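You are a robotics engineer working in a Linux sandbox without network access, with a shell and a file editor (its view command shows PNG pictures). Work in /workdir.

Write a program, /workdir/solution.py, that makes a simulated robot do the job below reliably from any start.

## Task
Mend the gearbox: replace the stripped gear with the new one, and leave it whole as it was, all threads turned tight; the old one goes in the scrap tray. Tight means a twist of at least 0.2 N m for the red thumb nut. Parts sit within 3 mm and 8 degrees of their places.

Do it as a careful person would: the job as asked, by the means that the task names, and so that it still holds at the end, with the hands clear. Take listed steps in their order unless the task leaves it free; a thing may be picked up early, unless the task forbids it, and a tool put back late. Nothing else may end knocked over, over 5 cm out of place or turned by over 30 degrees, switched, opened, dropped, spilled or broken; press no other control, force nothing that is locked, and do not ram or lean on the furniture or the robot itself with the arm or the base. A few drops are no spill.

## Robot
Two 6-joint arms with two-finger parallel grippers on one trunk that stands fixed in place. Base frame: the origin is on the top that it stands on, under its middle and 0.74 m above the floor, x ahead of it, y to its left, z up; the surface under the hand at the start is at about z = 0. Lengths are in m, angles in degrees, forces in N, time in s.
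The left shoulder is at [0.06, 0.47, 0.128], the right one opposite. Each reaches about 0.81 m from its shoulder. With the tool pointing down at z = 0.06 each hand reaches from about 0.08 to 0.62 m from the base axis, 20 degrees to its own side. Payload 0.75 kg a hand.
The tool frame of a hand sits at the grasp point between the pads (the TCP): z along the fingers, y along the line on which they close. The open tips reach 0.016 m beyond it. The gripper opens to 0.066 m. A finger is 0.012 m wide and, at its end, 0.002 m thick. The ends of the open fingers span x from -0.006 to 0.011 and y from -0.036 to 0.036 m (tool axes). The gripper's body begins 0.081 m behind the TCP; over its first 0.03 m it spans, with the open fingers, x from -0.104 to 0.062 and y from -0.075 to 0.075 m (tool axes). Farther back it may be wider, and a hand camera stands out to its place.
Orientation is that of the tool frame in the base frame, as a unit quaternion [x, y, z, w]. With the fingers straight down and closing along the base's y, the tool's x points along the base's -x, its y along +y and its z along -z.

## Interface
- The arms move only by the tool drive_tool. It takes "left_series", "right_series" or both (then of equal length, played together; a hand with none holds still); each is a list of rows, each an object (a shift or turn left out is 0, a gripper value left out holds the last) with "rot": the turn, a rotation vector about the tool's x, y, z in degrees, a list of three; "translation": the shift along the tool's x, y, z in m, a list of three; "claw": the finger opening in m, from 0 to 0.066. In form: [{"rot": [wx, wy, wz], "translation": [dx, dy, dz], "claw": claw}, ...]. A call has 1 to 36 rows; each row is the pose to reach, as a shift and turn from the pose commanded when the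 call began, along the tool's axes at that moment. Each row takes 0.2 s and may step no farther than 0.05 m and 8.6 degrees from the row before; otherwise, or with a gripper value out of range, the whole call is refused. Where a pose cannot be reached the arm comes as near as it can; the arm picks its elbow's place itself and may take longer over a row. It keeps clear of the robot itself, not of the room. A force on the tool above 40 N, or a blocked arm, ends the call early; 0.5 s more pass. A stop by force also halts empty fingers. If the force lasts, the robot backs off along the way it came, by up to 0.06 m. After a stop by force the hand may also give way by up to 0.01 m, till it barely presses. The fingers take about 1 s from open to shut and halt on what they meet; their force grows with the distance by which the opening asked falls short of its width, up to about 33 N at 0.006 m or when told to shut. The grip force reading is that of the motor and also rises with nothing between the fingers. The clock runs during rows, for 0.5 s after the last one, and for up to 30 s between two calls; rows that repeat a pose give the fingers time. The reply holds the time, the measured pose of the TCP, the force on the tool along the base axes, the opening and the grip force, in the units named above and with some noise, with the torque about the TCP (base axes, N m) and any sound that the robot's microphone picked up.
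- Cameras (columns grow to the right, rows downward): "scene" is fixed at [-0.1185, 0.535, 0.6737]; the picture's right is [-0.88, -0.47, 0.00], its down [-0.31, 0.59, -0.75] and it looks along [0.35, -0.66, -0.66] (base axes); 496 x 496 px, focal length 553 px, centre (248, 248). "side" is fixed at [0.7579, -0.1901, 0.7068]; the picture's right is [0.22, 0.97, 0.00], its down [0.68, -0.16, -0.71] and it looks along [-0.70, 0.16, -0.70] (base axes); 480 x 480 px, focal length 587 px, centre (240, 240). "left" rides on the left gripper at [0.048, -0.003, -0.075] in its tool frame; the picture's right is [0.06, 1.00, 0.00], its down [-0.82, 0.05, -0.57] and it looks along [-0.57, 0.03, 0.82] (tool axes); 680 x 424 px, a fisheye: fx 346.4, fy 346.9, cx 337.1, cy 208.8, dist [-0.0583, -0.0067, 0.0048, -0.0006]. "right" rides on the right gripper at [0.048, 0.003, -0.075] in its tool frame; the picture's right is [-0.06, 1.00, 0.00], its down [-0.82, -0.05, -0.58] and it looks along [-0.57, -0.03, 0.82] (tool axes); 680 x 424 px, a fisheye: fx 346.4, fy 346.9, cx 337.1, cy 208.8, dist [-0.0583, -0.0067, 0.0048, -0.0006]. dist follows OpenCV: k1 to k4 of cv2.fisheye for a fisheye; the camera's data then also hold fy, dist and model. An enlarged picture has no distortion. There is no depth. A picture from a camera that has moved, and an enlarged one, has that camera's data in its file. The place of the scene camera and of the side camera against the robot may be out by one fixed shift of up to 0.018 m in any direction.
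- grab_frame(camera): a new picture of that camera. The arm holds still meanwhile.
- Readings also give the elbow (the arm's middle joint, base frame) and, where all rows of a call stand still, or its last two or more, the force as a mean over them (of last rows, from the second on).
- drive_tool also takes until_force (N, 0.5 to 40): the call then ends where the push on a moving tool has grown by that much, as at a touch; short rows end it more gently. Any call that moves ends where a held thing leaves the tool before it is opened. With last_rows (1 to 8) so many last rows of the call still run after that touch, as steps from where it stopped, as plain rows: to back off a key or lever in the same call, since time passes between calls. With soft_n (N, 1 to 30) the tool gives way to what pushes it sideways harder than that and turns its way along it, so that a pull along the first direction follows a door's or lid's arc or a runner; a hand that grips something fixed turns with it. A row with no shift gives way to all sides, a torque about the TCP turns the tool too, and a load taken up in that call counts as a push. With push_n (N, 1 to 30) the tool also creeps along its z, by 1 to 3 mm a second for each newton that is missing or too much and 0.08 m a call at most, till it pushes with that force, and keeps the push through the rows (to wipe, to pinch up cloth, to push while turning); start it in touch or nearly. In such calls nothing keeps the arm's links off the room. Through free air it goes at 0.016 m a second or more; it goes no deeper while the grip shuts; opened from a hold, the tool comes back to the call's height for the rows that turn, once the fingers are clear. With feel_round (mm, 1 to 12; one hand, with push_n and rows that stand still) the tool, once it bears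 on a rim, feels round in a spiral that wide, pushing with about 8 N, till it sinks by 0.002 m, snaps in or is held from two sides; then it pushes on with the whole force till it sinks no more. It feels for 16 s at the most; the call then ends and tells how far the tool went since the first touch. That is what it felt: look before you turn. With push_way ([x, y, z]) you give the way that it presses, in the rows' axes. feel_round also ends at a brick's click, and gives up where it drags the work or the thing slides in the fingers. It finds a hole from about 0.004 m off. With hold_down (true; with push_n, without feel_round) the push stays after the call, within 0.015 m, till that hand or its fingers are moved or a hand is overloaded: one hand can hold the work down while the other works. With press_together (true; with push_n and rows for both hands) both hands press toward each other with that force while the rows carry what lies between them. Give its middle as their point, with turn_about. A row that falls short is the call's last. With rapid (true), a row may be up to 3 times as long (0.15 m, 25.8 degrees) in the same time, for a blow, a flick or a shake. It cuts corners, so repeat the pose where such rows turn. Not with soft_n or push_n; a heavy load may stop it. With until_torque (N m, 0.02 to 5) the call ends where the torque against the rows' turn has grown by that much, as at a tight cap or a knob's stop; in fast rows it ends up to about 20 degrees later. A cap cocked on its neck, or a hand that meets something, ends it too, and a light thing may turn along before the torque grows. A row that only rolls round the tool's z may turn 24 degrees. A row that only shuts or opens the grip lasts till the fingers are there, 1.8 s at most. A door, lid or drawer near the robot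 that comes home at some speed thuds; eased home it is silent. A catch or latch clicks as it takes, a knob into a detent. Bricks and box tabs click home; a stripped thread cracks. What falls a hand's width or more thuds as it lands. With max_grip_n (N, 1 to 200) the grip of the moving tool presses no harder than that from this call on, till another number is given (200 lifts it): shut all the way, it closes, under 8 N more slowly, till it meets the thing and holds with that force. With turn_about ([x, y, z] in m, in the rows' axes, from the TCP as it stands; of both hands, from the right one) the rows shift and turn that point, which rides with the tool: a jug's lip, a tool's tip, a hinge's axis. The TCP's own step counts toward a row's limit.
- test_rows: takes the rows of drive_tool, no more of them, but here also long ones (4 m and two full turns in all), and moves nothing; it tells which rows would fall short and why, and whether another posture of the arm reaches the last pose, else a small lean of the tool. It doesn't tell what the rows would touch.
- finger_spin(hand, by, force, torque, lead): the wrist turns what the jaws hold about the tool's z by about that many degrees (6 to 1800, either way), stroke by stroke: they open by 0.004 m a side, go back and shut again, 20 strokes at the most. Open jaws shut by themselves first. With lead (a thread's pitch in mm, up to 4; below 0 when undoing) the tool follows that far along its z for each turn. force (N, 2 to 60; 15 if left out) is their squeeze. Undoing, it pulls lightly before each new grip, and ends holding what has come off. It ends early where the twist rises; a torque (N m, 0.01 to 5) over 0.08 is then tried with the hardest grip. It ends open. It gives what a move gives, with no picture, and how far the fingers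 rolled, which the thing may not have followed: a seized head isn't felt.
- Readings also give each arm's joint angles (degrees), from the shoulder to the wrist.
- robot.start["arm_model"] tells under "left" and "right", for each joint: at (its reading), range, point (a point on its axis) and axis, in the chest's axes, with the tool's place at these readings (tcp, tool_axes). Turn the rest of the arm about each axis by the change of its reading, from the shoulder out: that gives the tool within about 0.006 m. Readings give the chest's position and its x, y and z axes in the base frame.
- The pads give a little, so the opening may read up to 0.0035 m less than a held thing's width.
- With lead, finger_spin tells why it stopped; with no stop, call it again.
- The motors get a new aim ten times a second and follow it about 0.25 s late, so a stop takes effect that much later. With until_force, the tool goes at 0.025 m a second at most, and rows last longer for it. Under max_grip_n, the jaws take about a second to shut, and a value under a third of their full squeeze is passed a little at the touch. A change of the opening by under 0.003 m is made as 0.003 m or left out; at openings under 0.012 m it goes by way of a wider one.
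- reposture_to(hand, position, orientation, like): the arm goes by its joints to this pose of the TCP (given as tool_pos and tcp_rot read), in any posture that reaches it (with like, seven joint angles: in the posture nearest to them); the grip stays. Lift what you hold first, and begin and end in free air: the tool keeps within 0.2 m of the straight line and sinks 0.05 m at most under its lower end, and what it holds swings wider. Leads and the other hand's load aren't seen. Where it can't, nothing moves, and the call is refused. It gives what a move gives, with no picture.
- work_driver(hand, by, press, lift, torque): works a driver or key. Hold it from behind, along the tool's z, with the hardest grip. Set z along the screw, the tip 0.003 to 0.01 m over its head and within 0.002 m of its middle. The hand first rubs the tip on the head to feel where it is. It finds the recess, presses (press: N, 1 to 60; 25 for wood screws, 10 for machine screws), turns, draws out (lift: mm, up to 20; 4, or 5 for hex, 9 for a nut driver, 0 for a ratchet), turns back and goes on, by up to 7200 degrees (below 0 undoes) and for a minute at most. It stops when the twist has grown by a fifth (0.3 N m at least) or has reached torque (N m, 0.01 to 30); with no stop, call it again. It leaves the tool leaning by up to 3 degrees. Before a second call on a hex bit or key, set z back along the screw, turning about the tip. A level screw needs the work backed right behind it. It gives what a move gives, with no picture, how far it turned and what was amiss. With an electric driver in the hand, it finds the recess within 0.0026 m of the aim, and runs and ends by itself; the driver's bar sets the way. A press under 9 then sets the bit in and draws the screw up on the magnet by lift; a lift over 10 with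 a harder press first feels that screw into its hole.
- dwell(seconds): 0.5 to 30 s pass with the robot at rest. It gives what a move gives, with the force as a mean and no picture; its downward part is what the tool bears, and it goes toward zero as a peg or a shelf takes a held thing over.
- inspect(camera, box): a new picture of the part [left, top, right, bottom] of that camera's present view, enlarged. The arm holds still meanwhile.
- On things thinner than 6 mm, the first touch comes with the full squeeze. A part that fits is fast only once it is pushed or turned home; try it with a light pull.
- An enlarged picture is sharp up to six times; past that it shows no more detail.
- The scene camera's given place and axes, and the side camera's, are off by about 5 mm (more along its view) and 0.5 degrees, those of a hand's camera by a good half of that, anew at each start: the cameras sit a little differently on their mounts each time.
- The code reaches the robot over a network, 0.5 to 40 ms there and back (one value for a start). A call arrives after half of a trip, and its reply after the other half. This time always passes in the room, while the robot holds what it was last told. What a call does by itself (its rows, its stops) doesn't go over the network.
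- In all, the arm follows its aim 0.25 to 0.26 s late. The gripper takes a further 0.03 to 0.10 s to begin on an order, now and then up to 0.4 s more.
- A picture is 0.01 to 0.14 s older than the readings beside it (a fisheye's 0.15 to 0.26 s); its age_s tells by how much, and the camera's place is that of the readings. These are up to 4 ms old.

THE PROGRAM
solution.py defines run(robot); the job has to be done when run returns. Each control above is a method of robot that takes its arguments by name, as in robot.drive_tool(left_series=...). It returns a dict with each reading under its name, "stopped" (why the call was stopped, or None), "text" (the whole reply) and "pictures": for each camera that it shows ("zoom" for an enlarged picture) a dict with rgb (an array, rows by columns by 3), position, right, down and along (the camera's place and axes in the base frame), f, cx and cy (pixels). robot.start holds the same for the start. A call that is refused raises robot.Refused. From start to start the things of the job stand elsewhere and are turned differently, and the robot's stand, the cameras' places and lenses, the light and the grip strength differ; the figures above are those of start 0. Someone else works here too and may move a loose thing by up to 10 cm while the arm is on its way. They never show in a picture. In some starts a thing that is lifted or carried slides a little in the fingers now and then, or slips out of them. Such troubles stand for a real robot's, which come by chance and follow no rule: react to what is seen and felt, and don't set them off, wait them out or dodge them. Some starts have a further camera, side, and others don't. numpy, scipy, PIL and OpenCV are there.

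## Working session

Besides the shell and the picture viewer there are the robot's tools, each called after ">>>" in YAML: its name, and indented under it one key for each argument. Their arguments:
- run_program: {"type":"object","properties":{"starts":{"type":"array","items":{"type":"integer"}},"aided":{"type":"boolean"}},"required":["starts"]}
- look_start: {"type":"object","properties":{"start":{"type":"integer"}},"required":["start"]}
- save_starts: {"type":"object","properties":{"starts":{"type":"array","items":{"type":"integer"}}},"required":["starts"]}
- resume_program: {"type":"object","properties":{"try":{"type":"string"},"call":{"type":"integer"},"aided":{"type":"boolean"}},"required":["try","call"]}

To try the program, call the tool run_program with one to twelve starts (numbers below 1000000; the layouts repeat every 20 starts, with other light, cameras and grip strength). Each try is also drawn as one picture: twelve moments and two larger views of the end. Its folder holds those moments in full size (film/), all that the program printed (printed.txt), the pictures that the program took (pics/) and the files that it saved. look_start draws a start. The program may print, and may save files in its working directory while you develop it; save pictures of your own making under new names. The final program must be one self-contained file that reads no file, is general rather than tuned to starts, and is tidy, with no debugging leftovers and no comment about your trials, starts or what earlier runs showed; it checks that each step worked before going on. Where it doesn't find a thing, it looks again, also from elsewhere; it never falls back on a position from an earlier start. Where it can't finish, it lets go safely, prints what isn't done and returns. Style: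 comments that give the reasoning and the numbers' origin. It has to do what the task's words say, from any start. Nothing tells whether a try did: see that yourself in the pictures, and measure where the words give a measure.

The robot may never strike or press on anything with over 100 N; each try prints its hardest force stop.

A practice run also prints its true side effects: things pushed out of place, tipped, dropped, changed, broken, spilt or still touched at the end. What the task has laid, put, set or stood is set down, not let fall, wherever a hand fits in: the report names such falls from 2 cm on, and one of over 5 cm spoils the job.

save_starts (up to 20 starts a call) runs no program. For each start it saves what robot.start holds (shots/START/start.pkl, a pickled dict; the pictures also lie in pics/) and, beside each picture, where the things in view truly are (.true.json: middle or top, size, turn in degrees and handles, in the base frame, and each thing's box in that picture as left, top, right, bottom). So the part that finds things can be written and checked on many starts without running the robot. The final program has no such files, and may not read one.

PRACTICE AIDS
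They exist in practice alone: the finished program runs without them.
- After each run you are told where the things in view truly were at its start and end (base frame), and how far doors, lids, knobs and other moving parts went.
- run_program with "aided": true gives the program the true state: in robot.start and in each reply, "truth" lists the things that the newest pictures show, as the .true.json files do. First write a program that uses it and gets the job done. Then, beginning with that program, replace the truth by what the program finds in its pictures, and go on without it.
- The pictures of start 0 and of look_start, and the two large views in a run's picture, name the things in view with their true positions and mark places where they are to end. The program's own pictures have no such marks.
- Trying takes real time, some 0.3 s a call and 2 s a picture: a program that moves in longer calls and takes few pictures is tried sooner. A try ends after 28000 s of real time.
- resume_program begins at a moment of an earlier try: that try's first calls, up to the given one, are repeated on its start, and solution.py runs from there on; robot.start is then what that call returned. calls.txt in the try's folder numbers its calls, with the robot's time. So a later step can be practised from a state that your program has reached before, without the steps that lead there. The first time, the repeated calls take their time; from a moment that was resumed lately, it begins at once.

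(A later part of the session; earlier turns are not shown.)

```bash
        # Little roll keeps moves short, and a well bent arm holds its line best.
        costs = (costs + 0.15 * np.abs(q[:, 5]) + 1.5 * np.maximum(90 * DEG - q[:, 2], 0))[usable]
        points, shares = hand_points(part.model.across + SPARE_OPENING)
        bodies = self.bodies(part) if len(usable) else []
        for k in np.argsort(costs)[:100]:
            if self.is_clear(carry(tools[usable[k]], points), slack * shares, bodies):
                return costs[k], sites[usable[k]]
        return None

    def sites_at(self, part, pose):
        """A part's poses at one place, with their costs: a wheel may lie any way round, and the bridge may rock."""
        if part.model is BRIDGE:
            return np.array([pose @ frame(rotation([0, cant, 0])) for cant in CANTS]), 40 * np.abs(CANTS)
        return pose @ TURNS, np.zeros(len(TURNS))

    def seat_sites(self, part):
        return self.sites_at(part, self.gearbox() @ part.seat)

    def tray_sites(self, part):
        """The tray's floor, its middle first; the wheel stays 6 mm from the walls."""
        spots = lattice(span(0.026, 0.013), span(0.016, 0.016), [TRAY.floor])
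        sites = np.concatenate([flat(*carry(self.tray.pose, spot)[:2], TRAY.floor) @ TURNS for spot in spots])
        return sites, np.repeat(100 * norm(spots[:, :2]), len(TURNS))

    def parking_sites(self, part):
        """Bare mat near the part's seat, with room for the fingers all round."""
        bare = ndimage.binary_closing(self.ground.ever_bare, np.ones((3, 3))) & ~self.ground.covered(self.bodies(part), 0.008)
        rooms = [ndimage.distance_transform_edt(mask) * Ground.CELL for mask in (bare, bare & self.ground.now_bare)]
        spots = lattice(np.arange(0.06, 0.5, 0.02), span(0.42, 0.02), [0])
        turns = TURNS[::2] if part.model is BRIDGE else TURNS[::4]
        sites = np.repeat(turns[None], len(spots), 0)
        sites[..., :3, 3] = spots[:, None]
        sites = sites.reshape(-1, 4, 4)
        _, _, dx, dy, radius, _, _ = part.model.plan[0]
        spine = self.ground.cells(sites[:, None, :3, 3] + sites[:, None, :3, 1] * span(dy, 0.022)[:, None])
        room, fresh = (r[spine].min(1) - radius - dx for r in rooms)
        away = lambda point: norm(sites[:, :2, 3] - point[:2])
        costs = 10 * away((self.gearbox() @ part.seat)[:3, 3]) + 100 * np.maximum(0.03 - room, 0) + 2 * (fresh < 0.008)
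        costs += sum(5 * (away(spot) < 0.06) for spot in self.bad_spots)
        costs += sum(30 * np.maximum(0.24 - away(arm.chain.shoulder), 0) for arm in self.arms)  # a folded arm has few grips
        if part.model is BRIDGE:
            costs += 0.3 * np.abs(np.arctan2(sites[:, 1, 0], sites[:, 0, 0]))
        return sites[room > 0.012], costs[room > 0.012]

    def choose_grip(self, part, goals):
        """An arm and its pose on the part, such that it can also put the part on one of the goals."""
        pose = self.pose_of(part)
        starts = self.sites_at(part, flat(*pose[:3, 3], yaw_of(pose)))
        for slack in SLACKS:
            for grip in grips(part.model):
                plans = []
                for arm in self.arms:
                    take = self.best_site(arm, part, grip, *starts, slack)
                    put = take and self.best_site(arm, part, grip, *goals, slack)
                    if put:
                        plans.append((take[0] + put[0], arm, take[1] @ grip))
                if plans:
                    return min(plans, key=lambda plan: plan[0])[1:]
        return None

    def choose_site(self, part, goals):
        """Where the part goes, as it now lies in the fingers. That differs a little from the plan, hence the leeway."""
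        for slack, leeway in [(slack, 0) for slack in SLACKS] + [(0.001, DEG)]:
            found = self.best_site(part.hand, part, inverse(part.in_hand), *goals, slack, leeway)
            if found:
                return found[1]
        return None

    def choose_strokes(self, nut):
        """An arm and its poses through the longest stroke, up to half a turn counterclockwise, in which it can follow the nut."""
        # The fingers' ends stay 5.5 mm over the bridge, for open fingers that sank beside it would push the case.
        pose = flat(*self.pose_of(nut)[:2, 3], BRIDGE_TOP + 0.0055 - NUT.tip_height)
        points, shares = hand_points(NUT.across + SPARE_OPENING)
        bodies, best = self.bodies(nut), None
        for lean, arm in ((lean, arm) for lean in np.radians(span(40, 2.5)) for arm in self.arms):
            tools = pose @ TURNS @ grip_pose(NUT, 0, lean)
            q = arm.joints_for(tools)
            good = arm.chain.allows(q)
            for k in np.flatnonzero(good):
                good[k] = self.is_clear(carry(tools[k], points), 0.003 * shares, bodies)
            for first in np.flatnonzero(good):
                run = (first + np.arange(25)) % len(TURNS)
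                whole = good[run] & np.r_[True, np.abs(np.diff(q[run, 5])) < np.pi]  # the roll cannot pass its own end
                run = run[np.cumprod(whole) > 0]
                cost = 24 / len(run) + 4 * abs(lean) + (lean != 0) + 0.5 * (lean < 0) \
                    + 0.15 * abs(q[run, 5].mean()) + 1.5 * max(90 * DEG - q[first, 2], 0)
                if len(run) > 4 and (best is None or cost < best[0]):
                    best = cost, arm, tools[run]
        if best is None:
            raise Trouble(f"no arm can turn the {nut.name}")
        return best[1:]

    def vantage(self, arm, point, distance, yaw):
        """A pose near that yaw whose camera has the point in the free upper part of its picture."""
        sight = arm.lens()[:3, :3] @ (0, -np.sin(20 * DEG), np.cos(20 * DEG))
        ways = lattice(np.radians(np.arange(-180, 180, 15)), np.radians(np.arange(-30, 41, 5)))
        points, shares = hand_points(0.066)
        for way in sorted(ways, key=lambda way: abs(wrapped(way[0] - yaw)) + 2 * abs(way[1] - 5 * DEG)):
            turn = hand_turn(*way)
            tool = frame(turn, point - turn @ (distance * sight + arm.lens()[:3, 3]))
            if arm.chain.allows(arm.joints_for(tool)) and self.is_clear(carry(tool, points), 0.008 * shares, self.bodies()):
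                return tool
        return None

    def way_to(self, arm, goal, opening, headroom=HEADROOM):
        """Joint angles for going straight up, across and straight down, over a hump if something is in the way."""
        points, shares = hand_points(opening)
        load = self.load(arm)
        if load:
            points = np.vstack([points, carry(load.in_hand, skin(load.model.solids))])
            shares = np.pad(shares, (0, len(points) - len(shares)), constant_values=2)
        lowest = lambda tool: carry(tool, points)[:, 2].min()

        def upright(tool):
            rise = max(headroom - lowest(tool), 0)
            return [raised(tool, height) for height in np.linspace(0, rise, 2 + int(rise / 0.02))]

        up, down = upright(arm.tool), upright(goal)[::-1]
        ends = arm.joints_for([up[-1], down[0]])
        share = np.linspace(0, 1, 2 + int(np.abs((ends[1] - ends[0]) / np.radians([4, 4, 5, 7, 7, 7])).max()))
        level = [arm.tool_at(q) for q in np.linspace(*ends, len(share))]
        line = np.interp(share, (0, 1), (lowest(up[-1]), lowest(down[0])))
        bodies = self.bodies()
        for slack, hump in ((slack, hump) for slack in (0.004, 0.001) for hump in (0, 0.05, 0.1, 0.15, 0.2)):
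            heights = line + hump * np.minimum(4 * np.minimum(share, 1 - share), 1)
            across = [raised(tool, height - lowest(tool)) for tool, height in zip(level, heights)]
            if all(arm.chain.allows(arm.joints_for(tool), 1.5 * DEG) and self.is_clear(carry(tool, points), slack * shares, bodies)
                   for tool in across[1:-1]):
                return [arm.joints_for(stretch) for stretch in (up, across, down)]
        self.bad_poses.append(goal)
        raise Trouble(f"there is no free way for the {arm.side} hand")
E
cat > src/80_job.py <<'E'


# ---------------------------------------------------------------- the job

# A nut runs 6.2 turns, at 1 mm each, between the thread's start and the bridge.
THREAD_TURNS, THREAD_START = 6.2, BRIDGE_TOP + 0.006
# The twist to reach, over the joints' friction: well above the 0.2 N m asked, and below the 0.55 at which the pads slip.
TIGHT = 0.34


class Mender(Planner):
    """The steps of the job. Each checks its result and raises Trouble where it failed."""

    def __init__(self, robot):
        super().__init__(robot)
        self.resting = set()
        self.steps = self.plan_steps()

    # ------------------------------------------------------------ moving and looking

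    def travel(self, arm, goal, opening=None):
        """Takes a hand to a pose, after the other has made room."""
        for other in self.arms:
            if other is not arm:
                self.rest(other)
        self.resting.discard(arm)
        self.cross(arm, goal, opening)

    def cross(self, arm, goal, opening):
        # Until the bench is mapped, the hands stay as high as they began.
        up, across, down = self.way_to(arm, goal, max(arm.width, opening or 0), HEADROOM if self.found else 0.22)
        if norm(up[-1] - up[0]) > DEG:
            arm.follow(up[1:], touching=True, rest=0)
            self.check(arm)
        if not arm.aim_known:
            arm.restate_aim()
        arm.follow(np.vstack([across[1:], down[1:]]), claw=None if opening is None or abs(opening - arm.width) < 0.002 else opening)
        if arm.stopped or norm(gap(goal, arm.tool)[:3]) > 0.015:
            self.bad_poses.append(goal)
            arm.aim_known, arm.stopped = False, arm.stopped or "fell short of its place"
        self.check(arm)

    def rest(self, arm):
        """Parks a hand straight ahead of its shoulder, out of the other's reach."""
        if arm not in self.resting:
            self.cross(arm, frame(hand_turn(0), arm.chain.shoulder + (0.2, -0.03 * arm.sign, 0.13)), None)
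            self.resting.add(arm)

    def check(self, arm):
        """Raises Trouble if the hand has lost its load or its last move was cut short."""
        load = self.load(arm)
        if load and arm.width < load.model.across - 0.006:
            load.near, load.hand, load.pose = arm.tool[:2, 3], None, None
            raise Trouble(f"the {load.name} slipped out of the fingers")
        if arm.stopped:
            raise Trouble(f"the {arm.side} hand {arm.stopped}")

    def look(self, arm):
        """Takes a picture and updates the load's pose in the fingers, the calibration and the map from it."""
        view, load = arm.picture(), self.load(arm)
        self.check(arm)
        if load:
            view.load_seen = self.sight_load(view, load) or self.sight_load(view, load, 0.008)
            for solid in load.model.solids:
                view.hide(carry(self.pose_of(load), skin([solid])), 3 if view.load_seen else 20)
        view.gearbox_seen = self.sight_gearbox(view)
        self.ground.take_in(view)
        return view

    def overlook(self, arm, side=0.21):
        """Poses high up whose pictures together cover this arm's half of the bench, each a strip above the fingers."""
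        for lean in (-14, 5, 24):
            turn = hand_turn(0, lean * DEG)
            yield frame(turn, (0.2, side * arm.sign, 0.49) + arm.chain.hand * turn[:, 2])

    # ------------------------------------------------------------ finding things

    def survey(self):
        """Finds the gearbox, calibrates both arms on it, maps the bench and finds the tray and the new gear."""
        views = []
        for side in (0.21, 0.15, 0.3):
            for arm in self.arms:
                for pose in self.overlook(arm, side):
                    self.cross(arm, pose, 0.066)
                    views.append(arm.picture())
                    self.sight_fingers(views[-1])
            for view in views:
                self.place_camera(view)
                self.found and self.sight_gearbox(view) or self.discover_gearbox(view)
            if self.found:
                break
        else:
            raise Trouble("the gearbox was not found")
        self.map_bench(views)
        for arm in self.arms:
            sightings = 0
            for distance, yaw in ((0.25, 0), (0.19, 60), (0.19, -60), (0.22, 30), (0.22, -30)):
                pose = self.vantage(arm, carry(self.gearbox(), (0, 0.03 * arm.sign, 0.03)), distance, yaw * DEG)
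                if pose is not None and sightings < 3:
                    self.travel(arm, pose)
                    views.append(arm.picture())
                    self.sight_fingers(views[-1])
                    sightings += self.sight_gearbox(views[-1]) or self.discover_gearbox(views[-1])
            if not sightings:
                raise Trouble(f"the {arm.side} camera does not make out the gearbox")
        self.map_bench(views)

    def map_bench(self, views):
        self.ground.forget()
        for view in views:
            self.place_camera(view)
            self.ground.take_in(view)
        for part in (self.tray, self.new):
            finds = [find for view in views for find in self.suspects(view, part)]
            part.pose = max(finds, key=lambda find: find[0])[1] if finds else None
        self.ground.raise_unknown([(pose, TRAY.plan if solids is TRAY.solids else solids) for pose, solids in self.bodies()])

    def search(self, part):
        """Looks for a part that is not where it was thought to be: near there first, then over the whole bench."""
        point = np.r_[self.gearbox()[:2, 3] if part.near is None else part.near, 0]
        arms = sorted(self.arms, key=lambda arm: norm(arm.chain.shoulder - point))
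        seat = None if part.seat is None else self.gearbox() @ part.seat
        if seat is not None and norm(seat[:2, 3] - point[:2]) < 0.08 and self.find_on_seat(part, arms):
            return
        poses = [(arm, self.vantage(arm, point, 0.3, yaw * DEG)) for arm in arms for yaw in (0, 90, -90)]
        for arm, pose in poses + [(arm, pose) for arm in arms for pose in self.overlook(arm)]:
            if pose is not None:
                self.travel(arm, pose, None if self.load(arm) else 0.066)
                view = self.look(arm)
                finds = [find for find in self.suspects(view, part) if find[0] > 0.6]
                if finds:
                    part.pose = self.label_end(view, finds[0][1]) if part is self.bridge else finds[0][1]
                    return
        raise Trouble(f"the {part.name} was not found")

    def find_on_seat(self, part, arms):
        """A part that slips out over its shaft or stud slides back down it."""
        for arm in arms:
            pose = self.vantage(arm, (self.gearbox() @ part.seat)[:3, 3], 0.14, 0)
            if pose is not None:
                self.travel(arm, pose, 0.066)
                view = self.look(arm)
                part.seated = True
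                part.seated = self.sight_part(view, part, 0.002, 0.008) is not None
                return part.seated
        return False

    def mislay(self, part):
        part.near, part.seated, part.pose = self.pose_of(part)[:2, 3], False, None
        raise Trouble(f"the {part.name} is not where it was")

    # ------------------------------------------------------------ taking and putting

    def clear_height(self, part):
        """How far over its grip the hand is clear of a part and of the pin that it sits on."""
        return max(part.model.height + 0.02, (part.model.pin_top + 0.01 - part.seat[2, 3]) * part.seated)

    def take(self, part, goals):
        """Picks a part up, with a grip that suits where it is to go."""
        plan = self.choose_grip(part, goals(part)) or self.choose_grip(part, self.parking_sites(part))
        if plan is None:
            self.bad_poses.clear()
            raise Trouble(f"no hand can take the {part.name}")
        (arm, tool), model, planned = plan, part.model, self.pose_of(part)
        opening = model.across + SPARE_OPENING
        self.travel(arm, raised(tool, self.clear_height(part)), opening)
        pose = self.sight_part(self.look(arm), part, *((0.002, 0.008) if part.seated else (0.010, 0)))
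        if pose is None:
            self.mislay(part)
        if not part.seated:
            part.pose = pose
        twist = wrapped(yaw_of(pose) - yaw_of(planned)) if model is BRIDGE else 0
        if abs(twist) > 10 * DEG:
            raise Trouble("the bridge lies the other way round")
        tool = flat(*pose[:3, 3], twist) @ flat(*-planned[:3, 3]) @ tool
        above = raised(tool, model.height - model.tip_height + 0.004)
        arm.line(above, 0.01)
        arm.settle(above, 0.0012)
        if not arm.stopped:
            arm.line(tool, 0.005, touching=True)
        if arm.stopped or norm(gap(tool, arm.tool)[:3]) > 0.004 or not arm.settle(tool, 0.001, 2) and norm(gap(tool, arm.tool)[:3]) > 0.003:
            self.bad_poses.append(tool)
            raise Trouble(f"the fingers do not get down round the {part.name}")
        arm.grip(0)
        if abs(arm.width - model.across) > 0.003:
            arm.grip(opening)
            raise Trouble(f"the fingers missed the {part.name}")
        was_seated, part.in_hand = part.seated, inverse(arm.tool) @ pose
        part.hand, part.seated = arm, False
        if was_seated:
            self.draw_off(part)

    def draw_off(self, part):
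        """Lifts a part off its shaft or studs, after a light pull has shown that it is free."""
        arm, start = part.hand, part.hand.tool
        arm.line(raised(start, 0.006 + 2 * arm.give()), 0.002, touching=True)
        self.check(arm)
        if arm.tool[2, 3] - start[2, 3] < 0.003:
            arm.line(start, 0.003, touching=True)
            self.let_go(part, True)
            raise Trouble(f"the {part.name} is still fast")
        arm.line(raised(start, part.model.pin_top + 0.008 - part.seat[2, 3]), 0.004, touching=True, rest=0)
        self.check(arm)

    def lower(self, part, over, bottom):
        """Leads the held part down until it stands, pushing harder only where it sticks. Gives its height.

        over(height) is the tool's pose with the part's underside at that height.
        """
        arm, pushes = part.hand, 1
        height = lambda: self.pose_of(part)[2, 3]
        arm.line(over(bottom + 0.001), 0.004, touching=True)
        for _ in range(8):
            self.check(arm)
            before, give = height(), arm.give()
            arm.line(over(before - pushes * give), 0.002, touching=True, rest=1)
            if before - height() < 0.35 * give:
                pushes += 1
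                if height() < bottom + 0.0015 or pushes > 3:
                    break
        self.check(arm)
        say("   lowered", mm(height() - bottom), arm.force)  # DEV
        return height()

    def let_go(self, part, seated):
        """Opens the fingers and lifts them clear."""
        arm, pose = part.hand, self.pose_of(part)
        arm.grip(part.model.across + SPARE_OPENING)
        part.hand, part.seated, part.pose = None, seated, flat(*pose[:3, 3], yaw_of(pose))
        arm.line(raised(arm.tool, self.clear_height(part)), 0.008, touching=True)

    def set_down(self, part, goals):
        """Stands the held part on the mat or in the tray."""
        arm, site = part.hand, self.choose_site(part, goals(part))
        if site is None:
            self.bad_poses.clear()
            if goals == self.tray_sites:
                self.set_down(part, self.parking_sites)
            raise Trouble(f"the {part.name} cannot be set down with this grip")
        over = lambda height: raised(site, height - site[2, 3]) @ inverse(part.in_hand)
        self.travel(arm, over(0.055))
        view = self.look(arm)
        if goals == self.tray_sites:
            pose = self.sight_part(view, self.tray, 0.012)
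            if pose is None:
                self.mislay(self.tray)
            site[:2, 3] += pose[:2, 3] - self.tray.pose[:2, 3]
            self.tray.pose = flat(*pose[:2, 3], 0, yaw_of(pose))
        elif not self.ground.looks_bare(view, site, part.model):
            self.bad_spots.append(site[:2, 3])
            raise Trouble(f"the place for the {part.name} is taken")
        arm.line(over(site[2, 3] + 0.012), 0.01, touching=True, rest=0)
        self.check(arm)
        if self.lower(part, over, site[2, 3]) > site[2, 3] + 0.005:
            self.bad_spots.append(site[:2, 3])
            raise Trouble(f"something is under the {part.name}")
        self.let_go(part, False)
        part.pose[2, 3] = site[2, 3]
        pose = self.sight_part(self.look(arm), part)
        if pose is None:
            self.mislay(part)
        part.pose = pose

    def put_on(self, part):
        """Threads the held part onto its shaft or studs and leads it down to its seat."""
        arm, model = part.hand, part.model
        site = self.choose_site(part, self.seat_sites(part))
        if site is None:
            self.set_down(part, self.parking_sites)
            raise Trouble(f"the {part.name} needs another grip")
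        local = inverse(self.gearbox()) @ site
        over = lambda height: self.gearbox() @ raised(local, height - local[2, 3]) @ inverse(part.in_hand)
        self.travel(arm, over(model.pin_top + 0.012))
        for _ in range(5):
            view = self.look(arm)
            if view.load_seen:
                arm.line(over(model.pin_top + 0.003), 0.005)
                arm.settle(over(model.pin_top + 0.003), 0.0007)
                self.check(arm)
                # The chamfers lead the part in from about 2.5 mm off. If it stands on the pin's end, it stays high.
                arm.line(over(model.pin_top - 0.003 - 2 * arm.give()), 0.002, touching=True)
                self.check(arm)
                say("   caught", mm(self.pose_of(part)[2, 3] - model.pin_top), arm.force, view.gearbox_seen)  # DEV
                if self.pose_of(part)[2, 3] < model.pin_top - 0.0035:
                    break
            arm.line(over(model.pin_top + 0.008), 0.004)
        else:
            self.set_down(part, self.parking_sites)
            raise Trouble(f"the {part.name} does not go on")
        bottom = THREAD_START if model is NUT else local[2, 3]
        self.lower(part, over, bottom)
        self.let_go(part, True)
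        pose = self.sight_part(self.look(arm), part, 0.002, 0.008)
        if pose is None:
            self.mislay(part)
        if pose[2, 3] > bottom + 0.003:
            raise Trouble(f"the {part.name} is not down on its seat")

    def bring(self, part, goals):
        """Takes a part from wherever it is and puts it on one of the goals."""
        if goals == self.tray_sites and self.tray.pose is None:
            self.search(self.tray)
        if self.pose_of(part) is None:
            self.search(part)
            if part.seated and goals == self.seat_sites:
                return
        if not part.hand:
            self.take(part, goals)
        if goals == self.seat_sites:
            self.put_on(part)
        else:
            self.set_down(part, goals)

    # ------------------------------------------------------------ the thumb nuts

    def straddle(self, nut):
        """Brings the open fingers round a nut. Gives the arm, its poses through a stroke, and the nut's height."""
        arm, tools = self.choose_strokes(nut)
        planned, middle = self.gearbox(), len(tools) // 2
        self.travel(arm, raised(tools[middle], 0.03), NUT.across + SPARE_OPENING)
        pose = self.sight_part(self.look(arm), nut, 0.002, 0.008)
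        if pose is None:
            self.mislay(nut)
        tools = self.gearbox() @ inverse(planned) @ tools
        arm.line(raised(tools[middle], 0.02), 0.01)
        arm.settle(raised(tools[middle], 0.02), 0.0012)
        arm.line(tools[middle], 0.005)
        arm.settle(tools[middle])
        self.check(arm)
        self.belief.loosen("case", [0.0005, 0.0005, 0.2 * DEG])  # the twist will shift the case between its blocks
        return arm, tools, pose[2, 3]

    def swing(self, arm, tools, holding):
        """Turns the hand about the stud through these poses, holding the nut or open, and checks that it stayed on it."""
        width = NUT.across + SPARE_OPENING * (not holding)
        claw = None if abs(arm.width - width) < 0.004 else 0 if holding else width
        path = arm.joints_for(tools)
        if tilt_of(tools[0] @ frame(hand_turn(0))) < 1.5 * DEG:
            # An upright hand only rolls, which may go three times as fast. Open, it first makes good what the thread has dragged it.
            stand = (arm.q if holding else path[-1])[:5]
            path = [np.r_[stand, roll] for roll in (arm.q[5], path[-1, 5])]
        arm.follow(path, touching=True, rest=0, claw=claw)
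        self.check(arm)
        if abs(arm.width - width) > 0.003 or norm(gap(tools[-1], arm.tool)[:3]) > 0.005:
            self.leave_nut(arm)
            raise Trouble("the fingers came off the nut")

    def leave_nut(self, arm):
        arm.grip(NUT.across + SPARE_OPENING)
        arm.line(raised(arm.tool, 0.03), 0.008, touching=True)

    def take_off(self, nut):
        if nut.seated:
            arm, tools, _ = self.straddle(nut)
            self.swing(arm, tools[len(tools) // 2::-1], False)
            # Off the thread a nut just spins, so spare turns do no harm.
            for _ in range(int(np.ceil((THREAD_TURNS + 0.7) * len(TURNS) / (len(tools) - 1)))):
                self.swing(arm, tools[1:], True)
                self.swing(arm, tools[-2::-1], False)
            self.leave_nut(arm)
            pose = self.sight_part(self.look(arm), nut, 0.002, 0.008)
            if pose is not None and pose[2, 3] < THREAD_START - 0.003:
                raise Trouble(f"the {nut.name} has not come up its thread")
        self.bring(nut, self.parking_sites)

    def fasten(self, nut):
        free = 0
        if not nut.seated:
            self.bring(nut, self.seat_sites)
            free = THREAD_TURNS - 0.7
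        arm, tools, _ = self.straddle(nut)
        self.swing(arm, tools[len(tools) // 2:], False)
        tight = self.screw_down(arm, tools[::-1], free)
        self.leave_nut(arm)
        pose = self.sight_part(self.look(arm), nut, 0.002, 0.008)
        if not tight or pose is None or pose[2, 3] > BRIDGE_TOP + 0.003:
            raise Trouble(f"the {nut.name} is not tight on the bridge")

    def screw_down(self, arm, tools, free):
        """Turns the nut stroke by stroke, the first `free` turns without a pause. Says whether it got tight."""
        # What the reading shows with the nut running free; a lean brings more joints' friction into it.
        friction = 0.05 + 0.22 * np.sin(tilt_of(tools[0] @ frame(hand_turn(0))))
        last, at, turned, twists = len(tools) - 1, 0, 0, [0]
        while turned < (THREAD_TURNS + 2) * len(TURNS):
            if at == last:
                self.swing(arm, tools[-2::-1], False)
                at = 0
            # On the bridge the twist grows by 0.011 N m a degree: 22 degrees at a time cannot overshoot, and 7.5 find the mark.
            steps = min(last if turned + last <= free * len(TURNS) else 3 if twists[-1] < 0.1 else 1, last - at)
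            self.swing(arm, tools[at + 1:at + 1 + steps], True)
            at, turned = at + steps, turned + steps
            twists.append(arm.torque[2] - friction)
            say("   twist", turned * 7.5, round(twists[-1], 2), mm(arm.width), mm(gap(arm.tool, tools[at])[:3]))  # DEV
            # Either the mark is reached, or the pads slip short of it but above what is asked.
            if twists[-1] > TIGHT and twists[-2] > 0.1 or len(twists) > 8 and np.median(twists[-8:]) > 0.24:
                return True
        return False

    # ------------------------------------------------------------ the whole

    def withdraw(self):
        for arm in self.arms:
            self.rest(arm)

    def plan_steps(self):
        """The job as (description, action, arguments). The gears overlap, so they come off from the top and go back from the bottom."""
        stack = [self.bridge, self.output, self.middle]
        return [("find the gearbox", self.survey, ())] \
            + [(f"take the {nut.name} off", self.take_off, (nut,)) for nut in self.nuts] \
            + [(f"take the {part.name} off", self.bring, (part, self.parking_sites)) for part in stack] \
            + [("put the stripped gear in the scrap tray", self.bring, (self.old, self.tray_sites))] \
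            + [(f"put the {part.name} on", self.bring, (part, self.seat_sites)) for part in [self.new] + stack[::-1]] \
            + [(f"screw the {nut.name} tight", self.fasten, (nut,)) for nut in self.nuts] \
            + [("draw the hands clear", self.withdraw, ())]

    def mend(self):
        """Works through the steps, taking each up again from wherever a mishap leaves it."""
        mishaps = 0
        while self.steps and mishaps < 8:
            _, action, arguments = self.steps[0]
            try:
                action(*arguments)
                self.steps.pop(0)
                self.bad_poses.clear()
                mishaps = 0
                self.stage()  # DEV
            except Trouble as trouble:
                print(f"Trouble: {trouble}.")
                mishaps += 1
E
python3 - <<'E'
exec(open('/dev/null').read())
def edit(p,*pairs):
    s=open(p).read()
    for a,b in pairs:
        assert s.count(a)==1,(p,a,s.count(a))
        s=s.replace(a,b)
    open(p,'w').write(s)
edit('/workdir/dev/src/60_sight.py',('''    def raise_unknown(self, known):''','''    def looks_bare(self, view, pose, model):
        """Whether the picture shows only mat where the model is to stand, as far as it shows that place."""
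        colours, shown = self.sample(view)
        return (self.covered([(pose, model.plan)], 0.004) & shown & ~is_mat(colours)).sum() < 25  # cells; a nut covers 100

    def raise_unknown(self, known):'''))
edit('/workdir/dev/full.py',("'undo','tighten','search','let_go','draw_off'","'straddle','search'"),("try: M.mend(); builtins.print('DONE')","try:\n        M.mend(); builtins.print('DONE' if not M.steps else 'GAVE UP '+M.steps[0][0])\n        if M.steps: checkpoint(robot,'end',M)"),("globals()['print']=say","globals()['print']=lambda *a: None if a[0].startswith('Trouble') else say(*a)"))
open('/workdir/dev/ed.py','w').write('''def edit(p,*pairs):
    p='/workdir/dev/'+p; s=open(p).read()
    for a,b in pairs:
        assert s.count(a)==1,(p,a,s.count(a))
        s=s.replace(a,b)
    open(p,'w').write(s)
''')
E
cat >> dbg.py <<'E'
def say(*a): print(*a)
def mm(v): return (np.asarray(v)*1e3).round(1)
E
cat > /tmp/a.py <<'E'
exec(open('/workdir/dev/dbg.py').read())
print(FINGER_SKIN.shape)
for S in (1,2,3,7,8,9,10,11,12,15,16):
    M=ck(f'/workdir/runs/027_start{S}/ck_01.pkl'); M.bad_poses=[]; t0=time.time(); out=[]
    lean=lambda T:'%.0f'%(tilt_of(T@frame(hand_turn(0)))/DEG)
    def move(p,goals):
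        plan=M.choose_grip(p,goals(p))
        if plan is None: out.append(p.name+' NONE'); plan=M.choose_grip(p,M.parking_sites(p))
        arm,tool=plan; p.in_hand=inverse(tool)@M.pose_of(p); p.hand=arm; p.seated=False
        site=M.choose_site(p,goals(p)); p.hand=None; out.append(p.name[:3]+arm.side[0]+lean(tool)+('!' if site is None else ''))
        p.pose=site; p.seated=goals==M.seat_sites
    for n in M.nuts:
        arm,tools=M.choose_strokes(n); out.append('%s%s/%d'%(arm.side[0],lean(tools[0]),7.5*(len(tools)-1))); move(n,M.parking_sites)
    for p in (M.bridge,M.output,M.middle): move(p,M.parking_sites)
    move(M.old,M.tray_sites)
    for p in (M.new,M.middle,M.output,M.bridge,*M.nuts): move(p,M.seat_sites)
    print(S,' '.join(out),round(time.time()-t0))
E
python3 /tmp/a.py
```

```text
(490, 3)
1 l0/180 firl0 r13/120 secr7 bril3 outl5 midl2 strl0 newr33 midl2 outl5 bril0 firl0 secr7 9
2 l0/180 firl0 r0/180 secr0 brir0 outr0 midr0 strl0 newr0 midr0 outr0 brir0 firl0 secr0 10
3 l0/180 firl0 r0/180 secr0 bril0 outr0 midl0 strl0 newr10 midl0 outr0 bril0 firl0 secr0 10
7 l10/105 firl7 r0/180 secr0 brir6 outr2 midr5 strl18 newr10 midr5 outr2 brir5 firl7 secr0 9
8 l7/105 firl5 r0/180 secr0 brir10 outr2 midr7 strl10 newr43 midr7 outr2 brir10 firl5 secr0 8
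9 r0/180 firl0 r0/180 secr0 brir0 outr0 midr0 strl0 newr0 midr0 outr0 brir0 firl0 secr0 9
10 l0/180 firl0 r0/180 secr0 brir0 outr0 midr0 strl3 newr0 midr0 outr0 brir0 firl0 secr0 10
11 l13/90 firl10 r2/165 secr2 brir15 outr2 midr7 strl20 newr18 midr7 outr2 brir15 firl10 secr2 7
12 r30/90 firr20 r15/105 secr10 brir35 outr40 midl32 strr20 newr20 midl32 outr43 brir35 firr20 secr10 9
15 l0/180 firl0 r0/180 secr0 bril0 outl0 midl0 strl0 newr15 midl0 outl0 bril0 firl0 secr0 10
16 l0/180 firl0 r0/180 secr0 bril0 outr0 midr0 strl0 newr7 midr0 outr0 bril0 firl0 secr0 10
```

```bash
cd /workdir; ls; ls dev dev/src; wc -l dev/src/*; cat dev/build.sh; cat dev/full.py
```

```text
dev
pics
runs
shots
solution.py
start0
dev:
an1.py
an2.py
an3.py
ba0.py
ba1.py
base0.py
build.sh
dbg.py
e1.py
e10.py
e11.py
e12.py
e13.py
e2.py
e3.py
e4.py
e5.py
e6.py
e7.py
e8.py
e9.py
ed.py
fing.py
fing2.py
fing3.py
full.py
geo.py
hv.py
hx.py
kin.py
last.sh
mont.py
mv.py
old
plot.py
src
t1.py
t2.py
xlib.py

dev/src:
10_geometry.py
20_view.py
30_models.py
50_arm.py
60_sight.py
70_plan.py
80_job.py
  117 dev/src/10_geometry.py
  219 dev/src/20_view.py
  201 dev/src/30_models.py
  231 dev/src/50_arm.py
  264 dev/src/60_sight.py
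  209 dev/src/70_plan.py
  429 dev/src/80_job.py
 1670 total
#!/bin/bash
# build.sh [experiment.py [checkpoint.pkl]]: sources + experiment -> solution.py
cd /workdir; cat dev/src/*.py > solution.py
if [ -n "$1" ]; then cat dev/hx.py >> solution.py
 if [ -n "$2" ]; then python3 -c "import base64,zlib,sys;print('BLOB=%r'%base64.b64encode(zlib.compress(open('$2','rb').read())).decode())" >> solution.py; else echo "BLOB=None" >> solution.py; fi
 cat $1 >> solution.py; fi
python3 -m py_compile solution.py && rm -rf __pycache__
import sys, traceback, builtins
STOP=globals().get('STOP',0)
def run(robot):
    log=open('log.txt','w',buffering=1)
    if BLOB: robot,M=restore(robot,BLOB)
    else: robot=Counted(robot); M=Mender(robot)
    def say(*a): builtins.print('[%d %.0f]'%(robot.n,robot.clock),*a,file=log)
    def shout(*a): say(*a); builtins.print('[%d]'%robot.n,*a)
    globals()['say']=say; globals()['print']=lambda *a: None if a[0].startswith('Trouble') else say(*a)
    views=[]
    def flush(keep=0):
        while len(views)>keep:
            n,v=views.pop(0); cv2.imwrite('v%03d.jpg'%n,draw(v,1.0))
            builtins.print('     v%03d'%n,v.arm.side,[(round(float(f.share),2),f.met) for f in v.fits],file=log)
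    pic=Arm.picture
    def picture(a):
        flush(4 if len(M.steps)==14 else 0); v=pic(a); views.append((robot.n,v)); return v
    Arm.picture=picture
    for name in ('take','set_down','put_on','straddle','search'):
        def wrap(name,f):
            def g(s,part,*a,**k):
                flush(); say(name,part.name,part.hand and part.hand.side); return f(s,part,*a,**k)
            g.__name__=name; return g
        setattr(Mender,name,wrap(name,getattr(Mender,name)))
    init=Trouble.__init__
    def tinit(s,m): shout('TROUBLE',m); Exception.__init__(s,m)
    Trouble.__init__=tinit
    class Stop(Exception): pass
    def stage(s):
        flush(); checkpoint(robot,'%02d'%(14-len(s.steps)),s)
        if 14-len(s.steps)==STOP: raise Stop()
    Mender.stage=stage
    t0=time.process_time()
    try:
        M.mend(); builtins.print('DONE' if not M.steps else 'GAVE UP '+M.steps[0][0])
        if M.steps: checkpoint(robot,'end',M)
    except Stop: pass
    except Exception: shout(traceback.format_exc()[-700:]); checkpoint(robot,'end',M)
    flush(); builtins.print('cpu',round(time.process_time()-t0))
    pickle.dump(LOG,open('moves.pkl','wb'))
    g=M.ground; cv2.imwrite('map.png',np.dstack([g.heights*900,g.ever_bare*150,g.now_bare*60])[::-1,::-1].astype('uint8'))
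```

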